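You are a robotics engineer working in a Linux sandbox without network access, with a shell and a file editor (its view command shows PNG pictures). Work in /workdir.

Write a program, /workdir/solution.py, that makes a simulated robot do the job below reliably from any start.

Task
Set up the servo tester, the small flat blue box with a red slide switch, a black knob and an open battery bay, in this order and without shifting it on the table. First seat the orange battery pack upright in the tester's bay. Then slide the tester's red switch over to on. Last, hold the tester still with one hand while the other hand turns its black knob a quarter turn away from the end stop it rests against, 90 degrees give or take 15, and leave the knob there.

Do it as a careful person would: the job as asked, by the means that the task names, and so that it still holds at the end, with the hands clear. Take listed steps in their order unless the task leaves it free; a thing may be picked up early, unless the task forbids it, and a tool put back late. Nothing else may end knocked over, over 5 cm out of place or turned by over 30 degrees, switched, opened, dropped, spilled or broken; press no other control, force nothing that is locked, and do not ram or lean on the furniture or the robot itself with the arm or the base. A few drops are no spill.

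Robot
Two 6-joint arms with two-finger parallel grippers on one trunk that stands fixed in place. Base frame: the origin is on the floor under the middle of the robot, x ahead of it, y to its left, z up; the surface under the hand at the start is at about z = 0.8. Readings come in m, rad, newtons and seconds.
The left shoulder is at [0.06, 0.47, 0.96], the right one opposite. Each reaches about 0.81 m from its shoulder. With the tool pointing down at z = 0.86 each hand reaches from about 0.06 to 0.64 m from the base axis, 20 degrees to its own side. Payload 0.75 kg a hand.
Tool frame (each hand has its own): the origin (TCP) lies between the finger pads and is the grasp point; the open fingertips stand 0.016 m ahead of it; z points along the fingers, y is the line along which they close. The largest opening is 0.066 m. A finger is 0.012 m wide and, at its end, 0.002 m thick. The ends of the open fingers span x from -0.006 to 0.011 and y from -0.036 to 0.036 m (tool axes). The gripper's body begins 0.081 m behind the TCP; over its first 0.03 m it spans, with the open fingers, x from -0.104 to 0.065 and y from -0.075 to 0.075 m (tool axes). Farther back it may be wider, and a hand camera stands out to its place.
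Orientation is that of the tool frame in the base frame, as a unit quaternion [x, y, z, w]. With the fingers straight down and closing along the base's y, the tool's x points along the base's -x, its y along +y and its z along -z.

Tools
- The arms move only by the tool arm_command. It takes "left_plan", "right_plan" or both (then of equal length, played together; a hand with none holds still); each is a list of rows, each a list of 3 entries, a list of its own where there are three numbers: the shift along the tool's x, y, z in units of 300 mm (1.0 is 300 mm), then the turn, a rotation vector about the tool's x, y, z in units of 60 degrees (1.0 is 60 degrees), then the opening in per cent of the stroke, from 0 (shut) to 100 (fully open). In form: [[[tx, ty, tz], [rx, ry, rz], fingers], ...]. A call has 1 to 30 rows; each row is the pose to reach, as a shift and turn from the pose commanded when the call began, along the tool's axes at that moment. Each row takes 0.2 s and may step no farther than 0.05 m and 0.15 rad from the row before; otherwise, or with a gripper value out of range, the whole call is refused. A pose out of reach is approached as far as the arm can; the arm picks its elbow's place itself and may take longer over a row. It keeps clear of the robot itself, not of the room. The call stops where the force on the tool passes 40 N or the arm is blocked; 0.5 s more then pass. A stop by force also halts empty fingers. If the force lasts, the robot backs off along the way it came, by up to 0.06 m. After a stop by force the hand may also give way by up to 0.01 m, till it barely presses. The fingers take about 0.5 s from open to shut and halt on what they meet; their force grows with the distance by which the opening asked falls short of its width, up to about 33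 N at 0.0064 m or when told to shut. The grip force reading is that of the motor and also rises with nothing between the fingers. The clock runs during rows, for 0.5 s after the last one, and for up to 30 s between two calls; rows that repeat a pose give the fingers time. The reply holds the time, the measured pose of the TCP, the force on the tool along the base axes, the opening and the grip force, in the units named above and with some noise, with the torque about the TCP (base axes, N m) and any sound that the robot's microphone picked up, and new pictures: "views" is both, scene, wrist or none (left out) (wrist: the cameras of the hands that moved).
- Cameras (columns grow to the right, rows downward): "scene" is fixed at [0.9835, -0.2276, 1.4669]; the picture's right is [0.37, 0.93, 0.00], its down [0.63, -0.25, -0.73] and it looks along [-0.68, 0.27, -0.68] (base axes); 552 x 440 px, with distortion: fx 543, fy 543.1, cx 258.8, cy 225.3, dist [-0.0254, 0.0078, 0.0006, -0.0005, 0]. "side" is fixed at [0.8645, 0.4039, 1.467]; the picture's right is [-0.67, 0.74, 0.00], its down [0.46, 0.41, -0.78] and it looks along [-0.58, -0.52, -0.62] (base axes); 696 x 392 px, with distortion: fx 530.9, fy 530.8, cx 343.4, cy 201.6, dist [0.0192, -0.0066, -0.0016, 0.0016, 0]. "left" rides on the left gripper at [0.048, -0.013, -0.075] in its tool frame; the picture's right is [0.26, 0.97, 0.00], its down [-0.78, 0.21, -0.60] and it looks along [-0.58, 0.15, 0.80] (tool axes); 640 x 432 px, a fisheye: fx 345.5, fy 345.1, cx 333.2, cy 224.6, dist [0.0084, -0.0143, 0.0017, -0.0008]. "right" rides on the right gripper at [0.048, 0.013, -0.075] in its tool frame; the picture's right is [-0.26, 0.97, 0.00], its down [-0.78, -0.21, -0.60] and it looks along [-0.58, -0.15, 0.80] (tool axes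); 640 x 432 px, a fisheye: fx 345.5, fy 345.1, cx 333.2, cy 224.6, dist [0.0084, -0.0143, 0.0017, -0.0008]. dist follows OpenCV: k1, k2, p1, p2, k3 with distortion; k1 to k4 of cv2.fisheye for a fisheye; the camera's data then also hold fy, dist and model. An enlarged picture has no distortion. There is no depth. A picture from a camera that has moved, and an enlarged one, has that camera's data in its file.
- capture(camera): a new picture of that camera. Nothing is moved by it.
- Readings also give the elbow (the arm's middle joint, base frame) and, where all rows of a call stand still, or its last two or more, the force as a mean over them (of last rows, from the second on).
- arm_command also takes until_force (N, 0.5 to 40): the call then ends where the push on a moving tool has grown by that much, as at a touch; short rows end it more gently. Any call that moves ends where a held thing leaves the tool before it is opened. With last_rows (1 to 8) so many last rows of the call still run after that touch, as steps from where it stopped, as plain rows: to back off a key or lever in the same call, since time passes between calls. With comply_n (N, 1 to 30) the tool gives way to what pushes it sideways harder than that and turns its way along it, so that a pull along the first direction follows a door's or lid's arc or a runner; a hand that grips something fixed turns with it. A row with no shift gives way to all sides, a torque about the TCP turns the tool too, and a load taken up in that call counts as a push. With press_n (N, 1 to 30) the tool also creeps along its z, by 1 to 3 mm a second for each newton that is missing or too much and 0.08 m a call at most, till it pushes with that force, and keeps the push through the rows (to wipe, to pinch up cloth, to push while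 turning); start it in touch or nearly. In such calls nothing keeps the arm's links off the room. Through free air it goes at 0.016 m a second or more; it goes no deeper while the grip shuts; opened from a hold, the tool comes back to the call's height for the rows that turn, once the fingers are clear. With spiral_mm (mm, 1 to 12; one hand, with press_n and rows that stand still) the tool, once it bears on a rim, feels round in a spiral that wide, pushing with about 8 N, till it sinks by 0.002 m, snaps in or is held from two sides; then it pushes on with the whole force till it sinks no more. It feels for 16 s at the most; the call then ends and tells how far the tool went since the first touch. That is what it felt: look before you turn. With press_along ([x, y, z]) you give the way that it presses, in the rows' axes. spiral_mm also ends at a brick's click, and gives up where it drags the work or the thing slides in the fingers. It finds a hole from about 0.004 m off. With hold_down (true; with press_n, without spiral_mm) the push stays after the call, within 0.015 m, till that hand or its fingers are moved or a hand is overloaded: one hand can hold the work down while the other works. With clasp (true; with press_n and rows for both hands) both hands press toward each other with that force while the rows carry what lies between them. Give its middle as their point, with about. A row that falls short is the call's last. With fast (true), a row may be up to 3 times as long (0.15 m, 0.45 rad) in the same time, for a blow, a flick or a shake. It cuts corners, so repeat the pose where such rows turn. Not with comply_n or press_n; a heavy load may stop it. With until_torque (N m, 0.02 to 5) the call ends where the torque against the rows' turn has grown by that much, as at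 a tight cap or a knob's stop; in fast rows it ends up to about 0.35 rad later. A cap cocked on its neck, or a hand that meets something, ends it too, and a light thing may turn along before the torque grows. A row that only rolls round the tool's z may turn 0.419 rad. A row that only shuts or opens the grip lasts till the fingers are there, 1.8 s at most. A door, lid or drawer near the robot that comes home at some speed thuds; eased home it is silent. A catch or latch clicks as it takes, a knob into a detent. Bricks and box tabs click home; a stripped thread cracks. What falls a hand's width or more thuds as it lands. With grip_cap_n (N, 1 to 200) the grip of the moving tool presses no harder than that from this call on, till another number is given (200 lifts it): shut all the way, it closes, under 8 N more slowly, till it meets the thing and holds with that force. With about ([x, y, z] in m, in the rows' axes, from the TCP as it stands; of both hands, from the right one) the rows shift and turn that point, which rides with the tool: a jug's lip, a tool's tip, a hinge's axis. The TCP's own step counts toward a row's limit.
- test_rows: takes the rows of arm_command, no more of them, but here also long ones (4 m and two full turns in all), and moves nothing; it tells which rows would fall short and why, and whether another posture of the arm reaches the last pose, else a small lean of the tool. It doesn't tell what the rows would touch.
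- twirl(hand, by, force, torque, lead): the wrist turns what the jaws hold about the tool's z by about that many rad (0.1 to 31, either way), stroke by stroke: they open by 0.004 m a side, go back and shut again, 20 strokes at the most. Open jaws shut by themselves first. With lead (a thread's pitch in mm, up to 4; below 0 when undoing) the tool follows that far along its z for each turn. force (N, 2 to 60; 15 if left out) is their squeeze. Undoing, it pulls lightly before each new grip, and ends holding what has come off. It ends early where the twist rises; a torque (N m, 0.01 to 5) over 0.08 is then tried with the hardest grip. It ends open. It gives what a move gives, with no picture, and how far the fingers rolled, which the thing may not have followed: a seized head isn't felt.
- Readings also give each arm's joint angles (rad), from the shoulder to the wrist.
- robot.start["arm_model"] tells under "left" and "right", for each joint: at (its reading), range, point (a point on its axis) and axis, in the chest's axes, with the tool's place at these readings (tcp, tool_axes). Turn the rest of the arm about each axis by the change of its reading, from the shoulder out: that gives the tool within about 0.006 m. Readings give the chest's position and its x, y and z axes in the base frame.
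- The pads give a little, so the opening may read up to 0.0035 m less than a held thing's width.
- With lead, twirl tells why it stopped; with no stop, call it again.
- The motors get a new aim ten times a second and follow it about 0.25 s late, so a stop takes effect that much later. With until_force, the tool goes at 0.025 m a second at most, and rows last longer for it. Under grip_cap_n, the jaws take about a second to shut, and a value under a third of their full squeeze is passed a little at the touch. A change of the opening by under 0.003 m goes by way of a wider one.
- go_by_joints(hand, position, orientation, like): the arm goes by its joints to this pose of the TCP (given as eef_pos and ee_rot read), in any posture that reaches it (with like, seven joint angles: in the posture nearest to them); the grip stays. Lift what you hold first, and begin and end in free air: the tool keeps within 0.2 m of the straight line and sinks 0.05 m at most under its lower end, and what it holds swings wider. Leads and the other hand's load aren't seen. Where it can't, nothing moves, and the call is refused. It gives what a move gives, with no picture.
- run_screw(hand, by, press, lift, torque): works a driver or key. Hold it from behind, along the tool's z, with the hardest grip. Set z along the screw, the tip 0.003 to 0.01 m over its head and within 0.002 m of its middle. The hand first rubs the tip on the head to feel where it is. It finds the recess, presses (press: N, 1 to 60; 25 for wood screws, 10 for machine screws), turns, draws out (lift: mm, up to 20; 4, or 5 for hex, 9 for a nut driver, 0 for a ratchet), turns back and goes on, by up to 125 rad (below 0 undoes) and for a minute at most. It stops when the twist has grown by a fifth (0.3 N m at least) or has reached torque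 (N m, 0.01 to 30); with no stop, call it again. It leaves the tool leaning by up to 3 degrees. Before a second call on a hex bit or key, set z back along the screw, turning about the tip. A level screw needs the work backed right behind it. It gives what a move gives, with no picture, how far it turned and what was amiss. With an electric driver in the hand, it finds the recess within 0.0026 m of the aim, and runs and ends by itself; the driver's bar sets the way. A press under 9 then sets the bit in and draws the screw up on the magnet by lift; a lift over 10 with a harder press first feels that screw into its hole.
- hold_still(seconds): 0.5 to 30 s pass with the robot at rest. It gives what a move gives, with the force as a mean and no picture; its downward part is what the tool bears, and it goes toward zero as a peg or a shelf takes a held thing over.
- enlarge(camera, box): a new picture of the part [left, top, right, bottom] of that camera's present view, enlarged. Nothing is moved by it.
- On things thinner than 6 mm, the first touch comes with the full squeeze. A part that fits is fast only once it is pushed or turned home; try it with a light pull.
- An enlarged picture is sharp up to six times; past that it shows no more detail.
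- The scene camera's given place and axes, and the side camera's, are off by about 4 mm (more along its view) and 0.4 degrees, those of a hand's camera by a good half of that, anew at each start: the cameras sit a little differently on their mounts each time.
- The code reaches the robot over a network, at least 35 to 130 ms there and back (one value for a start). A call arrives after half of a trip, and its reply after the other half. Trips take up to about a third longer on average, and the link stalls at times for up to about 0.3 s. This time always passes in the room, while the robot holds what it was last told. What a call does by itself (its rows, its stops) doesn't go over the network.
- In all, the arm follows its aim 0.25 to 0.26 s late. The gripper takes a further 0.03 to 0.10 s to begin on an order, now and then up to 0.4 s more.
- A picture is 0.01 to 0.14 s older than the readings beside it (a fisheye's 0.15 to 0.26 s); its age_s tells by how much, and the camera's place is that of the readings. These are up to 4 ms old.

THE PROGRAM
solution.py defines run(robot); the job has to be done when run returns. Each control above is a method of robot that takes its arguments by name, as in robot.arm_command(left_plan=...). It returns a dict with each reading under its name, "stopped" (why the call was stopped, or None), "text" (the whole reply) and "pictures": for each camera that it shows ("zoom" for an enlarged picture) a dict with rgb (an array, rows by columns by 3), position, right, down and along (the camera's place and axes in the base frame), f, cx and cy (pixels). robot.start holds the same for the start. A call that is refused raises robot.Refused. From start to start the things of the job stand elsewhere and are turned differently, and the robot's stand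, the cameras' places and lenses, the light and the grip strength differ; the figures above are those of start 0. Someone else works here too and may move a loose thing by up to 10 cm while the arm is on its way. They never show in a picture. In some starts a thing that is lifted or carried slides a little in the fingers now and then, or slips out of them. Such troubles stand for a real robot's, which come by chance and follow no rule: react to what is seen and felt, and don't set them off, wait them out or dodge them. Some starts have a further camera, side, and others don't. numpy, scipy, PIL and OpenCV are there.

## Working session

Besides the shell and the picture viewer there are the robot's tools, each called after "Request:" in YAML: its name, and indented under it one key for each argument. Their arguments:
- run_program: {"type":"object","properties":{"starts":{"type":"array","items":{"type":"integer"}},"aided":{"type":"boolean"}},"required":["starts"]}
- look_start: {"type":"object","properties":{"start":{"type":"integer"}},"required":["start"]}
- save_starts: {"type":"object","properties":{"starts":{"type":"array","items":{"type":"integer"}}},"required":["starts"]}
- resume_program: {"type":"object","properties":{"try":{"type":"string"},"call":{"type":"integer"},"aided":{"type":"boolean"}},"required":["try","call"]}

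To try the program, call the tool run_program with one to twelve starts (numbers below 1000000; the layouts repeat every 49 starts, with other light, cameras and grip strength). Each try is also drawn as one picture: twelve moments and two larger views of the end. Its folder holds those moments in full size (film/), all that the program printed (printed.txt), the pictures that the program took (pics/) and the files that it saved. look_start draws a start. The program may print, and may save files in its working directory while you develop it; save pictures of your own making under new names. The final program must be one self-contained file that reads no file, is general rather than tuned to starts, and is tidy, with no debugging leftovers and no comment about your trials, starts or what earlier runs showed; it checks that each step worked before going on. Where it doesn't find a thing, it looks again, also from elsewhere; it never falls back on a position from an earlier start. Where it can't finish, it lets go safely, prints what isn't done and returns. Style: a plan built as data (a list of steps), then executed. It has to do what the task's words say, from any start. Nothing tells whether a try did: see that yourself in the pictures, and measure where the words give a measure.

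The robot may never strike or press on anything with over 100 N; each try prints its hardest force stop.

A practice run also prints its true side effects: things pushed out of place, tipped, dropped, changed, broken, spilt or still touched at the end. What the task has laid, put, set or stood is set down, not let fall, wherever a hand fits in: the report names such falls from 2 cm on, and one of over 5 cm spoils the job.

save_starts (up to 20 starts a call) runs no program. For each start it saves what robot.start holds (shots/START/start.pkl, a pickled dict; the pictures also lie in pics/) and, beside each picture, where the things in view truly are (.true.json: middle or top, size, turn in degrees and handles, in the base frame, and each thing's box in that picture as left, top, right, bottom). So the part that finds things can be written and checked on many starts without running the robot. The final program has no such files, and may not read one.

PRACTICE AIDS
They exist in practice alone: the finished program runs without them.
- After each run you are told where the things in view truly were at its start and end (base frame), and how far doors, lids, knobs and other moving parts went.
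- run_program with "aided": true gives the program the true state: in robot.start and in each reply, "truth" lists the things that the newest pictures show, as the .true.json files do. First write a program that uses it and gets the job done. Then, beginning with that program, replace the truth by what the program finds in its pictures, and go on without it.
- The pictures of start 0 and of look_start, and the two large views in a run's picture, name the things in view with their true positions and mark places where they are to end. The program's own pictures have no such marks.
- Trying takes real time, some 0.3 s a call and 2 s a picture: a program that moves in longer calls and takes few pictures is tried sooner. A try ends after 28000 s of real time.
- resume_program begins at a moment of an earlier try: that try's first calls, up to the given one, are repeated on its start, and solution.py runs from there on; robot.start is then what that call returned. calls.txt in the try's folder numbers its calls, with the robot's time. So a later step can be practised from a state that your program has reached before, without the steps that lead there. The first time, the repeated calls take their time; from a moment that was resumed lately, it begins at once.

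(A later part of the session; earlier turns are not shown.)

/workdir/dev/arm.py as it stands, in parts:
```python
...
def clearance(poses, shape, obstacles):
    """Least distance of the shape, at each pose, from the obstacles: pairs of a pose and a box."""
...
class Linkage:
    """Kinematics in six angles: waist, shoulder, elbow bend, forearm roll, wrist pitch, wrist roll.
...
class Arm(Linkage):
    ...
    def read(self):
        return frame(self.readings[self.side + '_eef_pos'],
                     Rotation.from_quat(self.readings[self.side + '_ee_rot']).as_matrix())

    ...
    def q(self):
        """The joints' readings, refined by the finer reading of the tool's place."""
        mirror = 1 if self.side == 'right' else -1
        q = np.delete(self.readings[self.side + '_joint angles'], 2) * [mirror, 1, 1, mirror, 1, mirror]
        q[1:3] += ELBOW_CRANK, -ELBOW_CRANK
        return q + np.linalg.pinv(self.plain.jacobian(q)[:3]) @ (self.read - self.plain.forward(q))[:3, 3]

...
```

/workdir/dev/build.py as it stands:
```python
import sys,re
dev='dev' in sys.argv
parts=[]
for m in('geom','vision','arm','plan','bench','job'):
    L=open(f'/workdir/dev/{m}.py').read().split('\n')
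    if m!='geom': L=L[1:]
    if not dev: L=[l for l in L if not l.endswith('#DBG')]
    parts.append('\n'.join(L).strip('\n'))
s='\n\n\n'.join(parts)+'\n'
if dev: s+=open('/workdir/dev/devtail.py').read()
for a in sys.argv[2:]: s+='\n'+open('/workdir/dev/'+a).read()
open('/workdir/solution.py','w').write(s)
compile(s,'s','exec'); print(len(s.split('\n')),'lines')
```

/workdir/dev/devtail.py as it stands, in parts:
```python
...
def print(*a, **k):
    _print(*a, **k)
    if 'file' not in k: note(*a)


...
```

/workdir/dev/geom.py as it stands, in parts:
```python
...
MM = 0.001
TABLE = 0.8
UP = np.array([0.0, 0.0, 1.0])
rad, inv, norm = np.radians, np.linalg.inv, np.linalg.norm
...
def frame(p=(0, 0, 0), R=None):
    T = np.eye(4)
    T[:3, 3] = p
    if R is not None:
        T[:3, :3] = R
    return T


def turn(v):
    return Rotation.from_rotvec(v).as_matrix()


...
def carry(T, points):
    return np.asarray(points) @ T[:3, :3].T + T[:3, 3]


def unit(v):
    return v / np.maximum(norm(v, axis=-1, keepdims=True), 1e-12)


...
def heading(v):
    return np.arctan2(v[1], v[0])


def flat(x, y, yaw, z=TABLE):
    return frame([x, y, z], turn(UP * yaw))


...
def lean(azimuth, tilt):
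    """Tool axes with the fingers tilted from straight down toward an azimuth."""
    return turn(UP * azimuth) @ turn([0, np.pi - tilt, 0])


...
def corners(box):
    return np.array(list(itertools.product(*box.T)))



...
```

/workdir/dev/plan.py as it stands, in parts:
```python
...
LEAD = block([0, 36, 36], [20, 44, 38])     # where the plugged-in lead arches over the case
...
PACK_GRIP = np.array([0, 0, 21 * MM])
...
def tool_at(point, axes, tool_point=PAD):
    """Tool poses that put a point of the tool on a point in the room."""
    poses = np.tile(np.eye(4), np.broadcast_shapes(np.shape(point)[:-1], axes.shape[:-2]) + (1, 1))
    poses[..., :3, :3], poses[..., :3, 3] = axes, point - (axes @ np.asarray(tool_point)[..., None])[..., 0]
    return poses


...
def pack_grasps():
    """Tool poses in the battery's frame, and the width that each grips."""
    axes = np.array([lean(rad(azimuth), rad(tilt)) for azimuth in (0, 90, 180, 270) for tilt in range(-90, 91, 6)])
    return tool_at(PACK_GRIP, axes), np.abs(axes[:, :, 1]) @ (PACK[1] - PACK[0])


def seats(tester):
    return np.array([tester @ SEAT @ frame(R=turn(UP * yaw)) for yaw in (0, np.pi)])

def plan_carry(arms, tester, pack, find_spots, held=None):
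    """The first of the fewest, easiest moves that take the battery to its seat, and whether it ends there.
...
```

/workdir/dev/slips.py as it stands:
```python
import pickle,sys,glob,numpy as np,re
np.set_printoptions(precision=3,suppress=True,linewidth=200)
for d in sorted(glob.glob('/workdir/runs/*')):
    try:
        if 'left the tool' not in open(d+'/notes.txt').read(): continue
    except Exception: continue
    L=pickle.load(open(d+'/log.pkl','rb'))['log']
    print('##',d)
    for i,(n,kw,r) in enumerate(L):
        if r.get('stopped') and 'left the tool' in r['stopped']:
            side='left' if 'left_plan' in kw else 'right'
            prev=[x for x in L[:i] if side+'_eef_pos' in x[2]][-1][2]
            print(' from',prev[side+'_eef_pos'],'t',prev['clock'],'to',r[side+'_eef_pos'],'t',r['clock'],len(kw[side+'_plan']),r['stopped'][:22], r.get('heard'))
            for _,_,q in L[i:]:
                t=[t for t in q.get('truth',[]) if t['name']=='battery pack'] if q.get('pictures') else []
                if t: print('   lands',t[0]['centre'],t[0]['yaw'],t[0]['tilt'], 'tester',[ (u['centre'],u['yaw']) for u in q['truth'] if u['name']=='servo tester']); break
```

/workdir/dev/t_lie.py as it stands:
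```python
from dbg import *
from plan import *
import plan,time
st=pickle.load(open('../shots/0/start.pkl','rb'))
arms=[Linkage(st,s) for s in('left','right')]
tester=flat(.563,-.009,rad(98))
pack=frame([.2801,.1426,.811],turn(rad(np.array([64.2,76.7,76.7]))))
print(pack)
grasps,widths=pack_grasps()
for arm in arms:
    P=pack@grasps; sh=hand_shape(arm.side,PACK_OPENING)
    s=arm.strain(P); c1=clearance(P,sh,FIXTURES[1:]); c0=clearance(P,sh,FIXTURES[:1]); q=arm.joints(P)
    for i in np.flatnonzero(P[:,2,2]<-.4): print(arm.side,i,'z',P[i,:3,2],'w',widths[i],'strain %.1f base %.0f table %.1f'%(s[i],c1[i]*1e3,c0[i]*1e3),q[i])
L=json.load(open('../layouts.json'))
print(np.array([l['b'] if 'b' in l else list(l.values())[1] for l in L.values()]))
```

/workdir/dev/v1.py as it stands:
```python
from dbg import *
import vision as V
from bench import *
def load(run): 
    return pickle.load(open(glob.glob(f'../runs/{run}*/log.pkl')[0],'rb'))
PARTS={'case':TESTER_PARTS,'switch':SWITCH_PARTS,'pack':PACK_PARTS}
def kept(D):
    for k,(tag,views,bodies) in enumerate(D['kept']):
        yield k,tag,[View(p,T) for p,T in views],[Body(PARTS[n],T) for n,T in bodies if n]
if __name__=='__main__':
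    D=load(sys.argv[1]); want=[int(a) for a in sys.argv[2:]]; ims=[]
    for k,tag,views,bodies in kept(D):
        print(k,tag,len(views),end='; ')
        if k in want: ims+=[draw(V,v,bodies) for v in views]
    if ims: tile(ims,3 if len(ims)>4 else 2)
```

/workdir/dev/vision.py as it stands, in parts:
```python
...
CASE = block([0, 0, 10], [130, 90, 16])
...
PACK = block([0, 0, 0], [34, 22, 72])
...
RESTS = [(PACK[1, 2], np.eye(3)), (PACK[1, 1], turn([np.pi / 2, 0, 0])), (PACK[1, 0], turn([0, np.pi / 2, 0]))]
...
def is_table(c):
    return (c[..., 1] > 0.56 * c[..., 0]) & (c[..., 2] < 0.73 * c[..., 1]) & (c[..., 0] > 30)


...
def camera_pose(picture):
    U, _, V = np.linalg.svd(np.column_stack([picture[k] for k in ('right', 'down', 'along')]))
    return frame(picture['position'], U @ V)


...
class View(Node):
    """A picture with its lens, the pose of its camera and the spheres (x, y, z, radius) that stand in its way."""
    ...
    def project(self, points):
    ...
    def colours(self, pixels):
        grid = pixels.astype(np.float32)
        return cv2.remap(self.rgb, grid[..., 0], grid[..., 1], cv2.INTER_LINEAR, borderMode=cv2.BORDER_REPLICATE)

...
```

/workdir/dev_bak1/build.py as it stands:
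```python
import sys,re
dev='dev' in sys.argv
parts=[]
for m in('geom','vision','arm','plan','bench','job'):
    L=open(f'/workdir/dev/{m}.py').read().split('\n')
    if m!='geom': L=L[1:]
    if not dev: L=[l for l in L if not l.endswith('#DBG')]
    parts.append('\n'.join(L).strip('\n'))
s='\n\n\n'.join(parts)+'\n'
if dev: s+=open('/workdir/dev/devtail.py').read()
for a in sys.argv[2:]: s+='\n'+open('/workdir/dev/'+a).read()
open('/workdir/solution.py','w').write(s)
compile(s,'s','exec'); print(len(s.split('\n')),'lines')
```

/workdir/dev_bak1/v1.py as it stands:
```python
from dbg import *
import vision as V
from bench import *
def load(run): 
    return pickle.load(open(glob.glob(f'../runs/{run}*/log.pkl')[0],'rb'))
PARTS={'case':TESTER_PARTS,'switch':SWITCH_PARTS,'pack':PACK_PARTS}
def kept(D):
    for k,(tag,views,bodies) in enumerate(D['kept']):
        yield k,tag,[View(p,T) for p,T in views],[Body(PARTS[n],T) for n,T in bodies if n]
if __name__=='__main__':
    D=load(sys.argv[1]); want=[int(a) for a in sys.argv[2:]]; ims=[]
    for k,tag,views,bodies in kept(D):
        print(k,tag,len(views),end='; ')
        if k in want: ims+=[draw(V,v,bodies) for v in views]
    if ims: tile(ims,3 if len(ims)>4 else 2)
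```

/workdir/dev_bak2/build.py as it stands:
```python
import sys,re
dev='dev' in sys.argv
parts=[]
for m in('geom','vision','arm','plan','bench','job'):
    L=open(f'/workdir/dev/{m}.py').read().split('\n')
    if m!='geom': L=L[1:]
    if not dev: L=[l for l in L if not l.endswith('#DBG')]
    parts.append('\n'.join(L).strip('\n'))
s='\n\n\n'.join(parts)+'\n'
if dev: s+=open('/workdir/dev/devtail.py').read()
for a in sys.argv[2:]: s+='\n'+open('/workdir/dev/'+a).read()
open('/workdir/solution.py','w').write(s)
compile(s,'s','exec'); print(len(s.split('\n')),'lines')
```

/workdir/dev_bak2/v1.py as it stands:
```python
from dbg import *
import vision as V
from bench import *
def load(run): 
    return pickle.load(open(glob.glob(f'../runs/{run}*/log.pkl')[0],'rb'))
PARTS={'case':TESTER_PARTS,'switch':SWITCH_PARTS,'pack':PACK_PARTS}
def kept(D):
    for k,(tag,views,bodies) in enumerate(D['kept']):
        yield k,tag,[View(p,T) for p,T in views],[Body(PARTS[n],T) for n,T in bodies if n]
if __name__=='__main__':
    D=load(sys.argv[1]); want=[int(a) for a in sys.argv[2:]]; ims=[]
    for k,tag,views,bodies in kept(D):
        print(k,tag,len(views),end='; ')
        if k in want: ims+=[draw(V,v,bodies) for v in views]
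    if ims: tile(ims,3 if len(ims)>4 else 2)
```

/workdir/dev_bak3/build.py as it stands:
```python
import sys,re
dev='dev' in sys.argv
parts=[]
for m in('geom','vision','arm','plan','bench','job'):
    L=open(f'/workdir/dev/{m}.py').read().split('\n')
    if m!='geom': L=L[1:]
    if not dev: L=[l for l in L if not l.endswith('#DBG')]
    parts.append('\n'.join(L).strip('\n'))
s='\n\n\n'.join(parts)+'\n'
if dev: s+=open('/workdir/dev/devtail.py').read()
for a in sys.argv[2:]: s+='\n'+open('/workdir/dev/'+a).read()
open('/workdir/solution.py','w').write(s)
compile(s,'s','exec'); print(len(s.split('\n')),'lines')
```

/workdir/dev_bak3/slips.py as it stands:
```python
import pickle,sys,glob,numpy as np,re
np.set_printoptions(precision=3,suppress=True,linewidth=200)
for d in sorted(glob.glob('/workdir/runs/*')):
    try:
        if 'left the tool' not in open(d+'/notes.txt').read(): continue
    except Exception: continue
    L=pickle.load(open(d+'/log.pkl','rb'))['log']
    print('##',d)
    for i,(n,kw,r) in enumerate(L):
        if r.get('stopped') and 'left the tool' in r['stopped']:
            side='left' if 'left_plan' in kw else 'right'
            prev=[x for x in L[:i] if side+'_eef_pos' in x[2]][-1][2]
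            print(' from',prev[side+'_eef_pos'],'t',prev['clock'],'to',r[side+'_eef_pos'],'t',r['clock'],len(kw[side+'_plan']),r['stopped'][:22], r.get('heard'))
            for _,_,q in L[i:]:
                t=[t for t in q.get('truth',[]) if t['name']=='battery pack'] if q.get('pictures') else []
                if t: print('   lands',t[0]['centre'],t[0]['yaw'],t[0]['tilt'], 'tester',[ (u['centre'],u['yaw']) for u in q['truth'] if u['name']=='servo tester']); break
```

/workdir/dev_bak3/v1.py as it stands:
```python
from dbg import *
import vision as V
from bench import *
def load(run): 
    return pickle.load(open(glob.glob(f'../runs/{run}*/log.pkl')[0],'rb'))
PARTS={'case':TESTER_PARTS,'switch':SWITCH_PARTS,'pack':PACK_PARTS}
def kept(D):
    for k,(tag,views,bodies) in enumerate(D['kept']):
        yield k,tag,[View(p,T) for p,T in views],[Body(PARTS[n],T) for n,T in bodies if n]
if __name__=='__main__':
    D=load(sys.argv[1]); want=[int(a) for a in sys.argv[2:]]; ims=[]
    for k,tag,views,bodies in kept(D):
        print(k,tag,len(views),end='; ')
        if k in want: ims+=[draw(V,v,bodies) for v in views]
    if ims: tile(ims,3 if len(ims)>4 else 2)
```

View /workdir/start0/pics/000_scene.png

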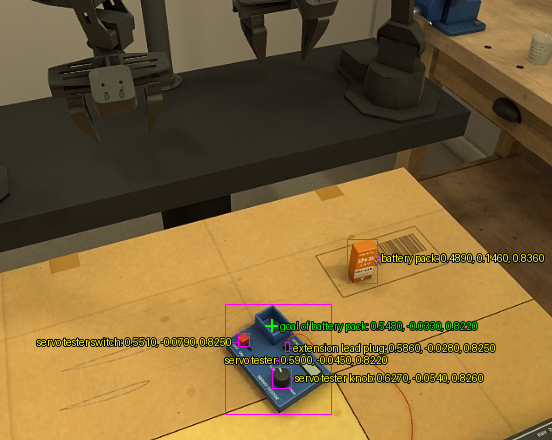

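```bash
cd /workdir/dev; sed -i 's/^print(pack)/pack=pack@frame(R=turn([0,np.pi,0])); print(pack)/; /^L=json/,$d' t_lie.py; python3 t_lie.py | grep -v ^right; python3 - <<'E'
from v1 import *
for s in range(0,40,3):
    st=pickle.load(open(f'../shots/{s}/start.pkl','rb')); p=st['pictures']['scene']; v=View(p,camera_pose(p))
    xs=np.arange(0.15,0.4,0.002)
    out=[]
    for y in (-.1,.1,.3):
        c=v.colours(v.project(np.c_[xs,0*xs+y,0*xs+.8])[None])[0]
        t=is_table(c)&(c[:,0]>70); out.append(xs[np.argmax(np.convolve(t,np.ones(5),'valid')==5)])
    print(s,np.round(out,3))
E
```

```text
[[ 0.18  0.   -0.98  0.28]
 [-0.98 -0.   -0.18  0.14]
 [-0.    1.    0.    0.81]
 [ 0.    0.    0.    1.  ]]
left 31 z [-0.  0. -1.] w 0.03400000000000001 strain 0.0 base -13 table 4.4 [-1.02  0.56  1.73 -0.    0.85 -1.2 ]
left 32 z [ 0.1   0.02 -0.99] w 0.03400000000000001 strain 0.1 base -15 table 4.1 [-1.07  0.54  1.76  0.14  0.81 -1.35]
left 33 z [ 0.2   0.04 -0.98] w 0.03400000000000001 strain 0.1 base -15 table 3.8 [-1.13  0.54  1.79  0.29  0.78 -1.51]
left 34 z [ 0.3   0.05 -0.95] w 0.034 strain 0.2 base -16 table 3.6 [-1.18  0.54  1.82  0.45  0.77 -1.68]
left 35 z [ 0.4   0.07 -0.91] w 0.034 strain 0.3 base -16 table 3.4 [-1.24  0.55  1.84  0.6   0.79 -1.85]
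left 36 z [ 0.49  0.09 -0.87] w 0.034 strain 0.4 base -18 table 3.3 [-1.29  0.56  1.85  0.75  0.82 -2.02]
left 37 z [ 0.58  0.1  -0.81] w 0.034000000000000016 strain 0.5 base -21 table 3.3 [-1.35  0.59  1.86  0.87  0.87 -2.16]
left 38 z [ 0.66  0.12 -0.74] w 0.03400000000000001 strain 0.7 base -30 table 3.3 [-1.39  0.63  1.86  0.98  0.94 -2.29]
left 39 z [ 0.73  0.13 -0.67] w 0.03400000000000001 strain 0.9 base -32 table 3.3 [-1.44  0.67  1.86  1.07  1.01 -2.4 ]
left 40 z [ 0.8   0.14 -0.59] w 0.03400000000000001 strain 1.1 base -32 table 3.5 [-1.48  0.72  1.86  1.14  1.09 -2.49]
left 41 z [ 0.85  0.15 -0.5 ] w 0.034 strain 1.3 base -32 table -1.2 [-1.51  0.77  1.85  1.2   1.18 -2.57]
left 42 z [ 0.9   0.16 -0.41] w 0.034000000000000016 strain 1.5 base -32 table -12.3 [-1.54  0.83  1.83  1.25  1.27 -2.64]
left 112 z [ 0.9   0.16 -0.41] w 0.034000000000000016 strain 1.3 base -32 table -31.0 [-1.54  0.85  1.82  1.24  1.26  0.49]
left 113 z [ 0.85  0.15 -0.5 ] w 0.03400000000000001 strain 1.1 base -32 table -31.0 [-1.52  0.79  1.84  1.2   1.18  0.55]
left 114 z [ 0.8   0.14 -0.59] w 0.034000000000000016 strain 0.9 base -32 table -19.2 [-1.49  0.74  1.85  1.14  1.09  0.63]
left 115 z [ 0.73  0.13 -0.67] w 0.03400000000000001 strain 0.7 base -32 table -2.5 [-1.45  0.68  1.86  1.07  1.01  0.72]
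left 116 z [ 0.66  0.12 -0.74] w 0.034000000000000016 strain 0.6 base -32 table 3.1 [-1.41  0.64  1.86  0.98  0.94  0.83]
left 117 z [ 0.58  0.1  -0.81] w 0.034 strain 0.4 base -31 table 3.1 [-1.36  0.6   1.86  0.87  0.87  0.96]
left 118 z [ 0.49  0.09 -0.87] w 0.03400000000000001 strain 0.3 base -31 table 3.2 [-1.31  0.57  1.85  0.75  0.82  1.1 ]
left 119 z [ 0.4   0.07 -0.91] w 0.03400000000000001 strain 0.2 base -31 table 3.3 [-1.26  0.55  1.84  0.6   0.79  1.27]
left 120 z [ 0.3   0.05 -0.95] w 0.03400000000000001 strain 0.2 base -31 table 3.5 [-1.2   0.54  1.82  0.45  0.77  1.44]
left 121 z [ 0.2   0.04 -0.98] w 0.03400000000000001 strain 0.1 base -27 table 3.7 [-1.15  0.54  1.8   0.29  0.78  1.61]
left 122 z [ 0.1   0.02 -0.99] w 0.034 strain 0.1 base -15 table 4.0 [-1.09  0.54  1.77  0.14  0.8   1.78]
left 123 z [-0.  0. -1.] w 0.03400000000000001 strain 0.1 base -5 table 4.4 [-1.04  0.55  1.74 -0.    0.84  1.93]
0 [0.27 0.23 0.22]
3 [0.24 0.23 0.22]
6 [0.2  0.21 0.2 ]
9 [0.2 0.2 0.2]
12 [0.21 0.21 0.21]
15 [0.2 0.2 0.2]
18 [0.2 0.2 0.2]
21 [0.19 0.2  0.2 ]
24 [0.21 0.26 0.2 ]
27 [0.26 0.26 0.26]
30 [0.21 0.21 0.2 ]
33 [0.18 0.21 0.32]
36 [0.22 0.22 0.22]
39 [0.21 0.21 0.21]
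```

```bash
cd /workdir/dev; python3 slips.py 2>&1 | cut -c1-170 | tail -70; python3 - <<'E'
import json,numpy as np
L=json.load(open('/workdir/layouts.json')); print(L['0'])
d=[]
for l in L.values():
    t=l['t']; b=list(l.values())[1]; a=np.radians(t[2]); v=np.array(b[:2])-t[:2]
    u=np.array([np.cos(a)*v[0]+np.sin(a)*v[1],-np.sin(a)*v[0]+np.cos(a)*v[1]])
    d.append(np.linalg.norm(np.maximum(np.abs(u)-[.065,.045],0)))
print(np.sort(np.round(d,3)))
E
```

```text
## /workdir/runs/014_start13
 from [0.4949, 0.2042, 0.8654] t 24.7 to [0.4936, 0.2012, 0.9376] t 27.6 29 stopped in row 12 (lef None
   lands [0.434, 0.207, 0.817] -92.0 90 tester [([0.563, -0.159, 0.822], 148.0)]
## /workdir/runs/023_start103
 from [0.4835, 0.2629, 0.8678] t 36.2 to [0.482, 0.2639, 0.9393] t 39.0 22 stopped in row 12 (lef None
   lands [0.478, 0.267, 0.836] -58.0 0 tester [([0.467, 0.013, 0.822], 8.0)]
## /workdir/runs/023_start510
 from [0.3829, 0.0532, 0.8711] t 32.2 to [0.3823, 0.0539, 0.9465] t 34.8 18 stopped in row 11 (rig None
   lands [0.383, 0.059, 0.836] 157.0 0 tester [([0.545, -0.154, 0.822], -96.0)]
 from [0.3842, 0.0577, 0.8708] t 69.5 to [0.3848, 0.0562, 0.9453] t 72.4 17 stopped in row 12 (rig None
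   lands [0.4, 0.103, 0.811] 159.0 90 tester [([0.545, -0.154, 0.822], -96.0)]
## /workdir/runs/026_start2026
 from [0.3463, 0.1182, 0.8643] t 32.7 to [0.3351, 0.0996, 0.9441] t 35.4 21 stopped in row 11 (rig None
   lands [0.339, 0.121, 0.836] 98.0 0 tester [([0.535, -0.175, 0.822], 0.0)]
## /workdir/runs/026_start2032
 from [0.4418, 0.2385, 0.8705] t 30.4 to [0.4427, 0.241, 0.9462] t 33.1 18 stopped in row 11 (lef None
   lands [0.447, 0.254, 0.836] -89.0 0 tester [([0.606, 0.059, 0.822], -121.0)]
## /workdir/runs/026_start2041
 from [0.3177, 0.1355, 0.8477] t 40.6 to [0.3193, 0.1384, 0.9444] t 43.2 16 stopped in row 10 (rig None
   lands [0.325, 0.142, 0.836] -77.0 0 tester [([0.559, -0.01, 0.822], 98.0)]
 from [0.3148, 0.143, 0.854] t 85.8 to [0.3187, 0.1424, 0.93] t 88.9 29 stopped in row 12 (rig None
   lands [0.276, 0.142, 0.811] -80.0 90 tester [([0.559, -0.01, 0.822], 98.0)]
{'b': [0.489, 0.146, -95.0], 't': [0.59, -0.045, 14.0], 'l': [0.2736, 0.0968, 1.0993], 'r': [0.3143, -0.1627, 1.052], 'lq': [0.0, 1.0, 0.006, -0.003], 'rq': [-0.001, 1.0, -0.005, -0.004]}
[0. 0. 0. 0. 0. 0. 0. 0. 0. 0. 0. 0. 0. 0. 0. 0. 0. 0. 0. 0. 0. 0. 0. 0.
 0. 0. 0. 0. 0. 0. 0. 0. 0. 0. 0. 0. 0. 0. 0. 0.]
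```

```bash
cd /workdir/dev; python3 - <<'E'
s=open('plan.py').read()
s=s.replace('''    """Tool poses in the battery's frame, and the width that each grips."""
    axes = np.array([lean(rad(azimuth), rad(tilt)) for azimuth in (0, 90, 180, 270) for tilt in range(-90, 91, 6)])
    return tool_at(PACK_GRIP, axes), np.abs(axes[:, :, 1]) @ (PACK[1] - PACK[0])
''','''    """Tool poses in the battery's frame, and the width that each grips.

    They hold it near its top, except those that come from the side of its foot, as they can where it lies."""
    tilts = [*range(-90, 91, 6), -135, -120, -105, 105, 120, 135]
    axes = np.array([lean(rad(azimuth), rad(tilt)) for azimuth in (0, 90, 180, 270) for tilt in tilts])
    return tool_at(np.outer(axes[:, 2, 2] < 0.1, PACK_GRIP), axes), np.abs(axes[:, :, 1]) @ (PACK[1] - PACK[0])
''')
open('plan.py','w').write(s)
E
cat > t_lie2.py <<'E'
from dbg import *
from plan import *
import plan,time
from multiprocessing import Pool
L=list(json.load(open('../layouts.json')).values()); st=pickle.load(open('../shots/0/start.pkl','rb'))
arms=[Linkage(st,s) for s in('left','right')]
out=[]; plan.note=lambda *a:out.append(' '.join(map(str,a)))
def one(i):
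    rng=np.random.default_rng(i); l=L[i%40]; T=flat(*l['t'][:2],rad(l['t'][2]))
    while True:
        x,y=np.array(l['b'][:2])+unit(rng.normal(size=2))*rng.uniform(0,.11)
        h,R=RESTS[rng.integers(3)]; pack=frame([x,y,TABLE+h],turn(UP*rng.uniform(-3.14,3.14))@R)
        pts=carry(pack,corners(PACK))
        if pts[:,0].min()>.225 and clearance(tool_at(pts,np.eye(3),np.zeros(3)),np.zeros((1,4)),[(T,CASE)]).min()>.004: break
    def spots():
        s=np.array([flat(x, y, 0) for x in (0.36, 0.42, 0.48) for y in (-0.12, -0.06, 0, 0.06, 0.12)])
        return s[clearance(s, np.zeros((1, 4)), [(T, CASE), (T, LEAD)]) > 60 * MM][:,:2,3]
    out.clear(); t0=time.time()
    try: plan_carry(arms,T,pack,spots); r=out[0]
    except Trouble: r='FAIL cost 99'
    return (i%40,x,y,round(h*1e3),np.degrees(heading(pack[:3,2])),r,time.time()-t0)
if __name__=='__main__':
    with Pool(2) as P: R=P.map(one,range(int(sys.argv[1])))
    c=np.array([float(q[5].split()[2]) for q in R]); print([(t,round((c>t).mean(),3)) for t in (3,4,6,8,10,50)],'time',max(q[6] for q in R))
    for i in np.argsort(-c)[:16]: print('L%d (%.2f %.2f h%d %4.0f)'%R[i][:5],R[i][5][:150])
d=[]
for l in L:
    T=flat(*l['t'][:2],rad(l['t'][2])); d.append(clearance(flat(*l['b'][:2],0,.81)[None],np.zeros((1,4)),[(T,CASE)])[0])
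print(np.sort(d))
E
time python3 t_lie2.py 240
```

```text
[(3, np.float64(0.479)), (4, np.float64(0.112)), (6, np.float64(0.025)), (8, np.float64(0.021)), (10, np.float64(0.017)), (50, np.float64(0.012))] time 1.5734584331512451
L27 (0.59 0.16 h11   65) FAIL cost 99
L34 (0.56 0.11 h11   57) FAIL cost 99
L38 (0.55 0.08 h11   34) FAIL cost 99
L33 (0.57 0.17 h17 -126) carry cost 11.4 l tilt12 bank  0 bend0.44 lift1.25 > l tilt12 bank  0 bend1.26 lift0.82 width 0.022 [0.36 0.12]
L4 (0.57 0.17 h17 -117) carry cost 9.7 l tilt15 bank  0 bend0.47 lift1.24 > l tilt15 bank  0 bend1.13 lift0.90 width 0.022000000000000006 [0.36 0.12]
L27 (0.60 0.16 h11   37) carry cost 7.1 l tilt45 bank  0 bend0.58 lift1.29 > l tilt45 bank  0 bend1.63 lift0.78 width 0.03400000000000001 [0.36 0.12]
L23 (0.52 0.27 h17   98) carry cost 5.5 l tilt48 bank  0 bend1.55 lift0.82 > l tilt42 bank  0 bend0.95 lift1.00 width 0.022 [0.48 0.  ]
L23 (0.41 0.29 h17   75) carry cost 5.5 l tilt48 bank  0 bend1.72 lift0.73 > l tilt42 bank  0 bend0.95 lift1.00 width 0.022 [0.48 0.  ]
L27 (0.58 0.21 h11   37) carry cost 5.2 l tilt15 bank  0 bend0.75 lift1.10 > l tilt15 bank  0 bend1.18 lift0.88 width 0.034000000000000016 [0.36 0.12]
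L33 (0.57 0.16 h11 -105) carry cost 5.2 l tilt30 bank  0 bend0.61 lift1.21 > l tilt30 bank  0 bend1.00 lift1.02 width 0.03400000000000001 [0.36 0.12]
L27 (0.52 0.15 h11  -55) carry cost 4.9 l tilt15 bank -0 bend1.10 lift0.92 > l tilt15 bank -0 bend1.49 lift0.71 width 0.03400000000000001 [0.36 0.12]
L22 (0.57 0.16 h17  -54) carry cost 4.9 l tilt15 bank  0 bend0.83 lift1.05 > l tilt15 bank  0 bend1.27 lift0.82 width 0.022 [0.36 0.12]
L14 (0.56 0.20 h11  -39) carry cost 4.8 l tilt15 bank -0 bend1.06 lift0.94 > l tilt15 bank -0 bend1.05 lift0.94 width 0.03400000000000001 [0.36 0.  ]
L34 (0.60 0.17 h17   23) carry cost 4.5 l tilt30 bank  0 bend0.78 lift1.12 > l tilt30 bank  0 bend0.93 lift1.04 width 0.022000000000000002 [0.36 0.12]
L38 (0.49 0.20 h17   11) carry cost 4.4 l tilt12 bank  0 bend0.75 lift1.09 > l tilt78 bank  0 bend1.20 lift1.09 width 0.022 [0.36 0.  ]
L3 (0.57 0.02 h17 -146) carry cost 4.3 r tilt36 bank  0 bend0.69 lift1.18 > r tilt54 bank  0 bend1.59 lift0.74 width 0.022000000000000006 [0.36 0.  ]
[0.04 0.06 0.06 0.08 0.1  0.1  0.1  0.12 0.12 0.14 0.15 0.16 0.16 0.16 0.16 0.17 0.17 0.18 0.18 0.19 0.19 0.19 0.2  0.2  0.2  0.2  0.22 0.23 0.23 0.26 0.27 0.27 0.27 0.28 0.28 0.29 0.3  0.31 0.33
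 0.35]
real	0m53.109s
user	1m19.141s
sys	0m11.226s
```

```bash
cd /workdir/dev; python3 build.py dev; python3 -c "print([(s,s%49) for s in (2026,2041,3000,3002,3004,3006,3008,3010,3012,3014,3016,3018)])"
```

```text
1695 lines
[(2026, 17), (2041, 32), (3000, 11), (3002, 13), (3004, 15), (3006, 17), (3008, 19), (3010, 21), (3012, 23), (3014, 25), (3016, 27), (3018, 29)]
```

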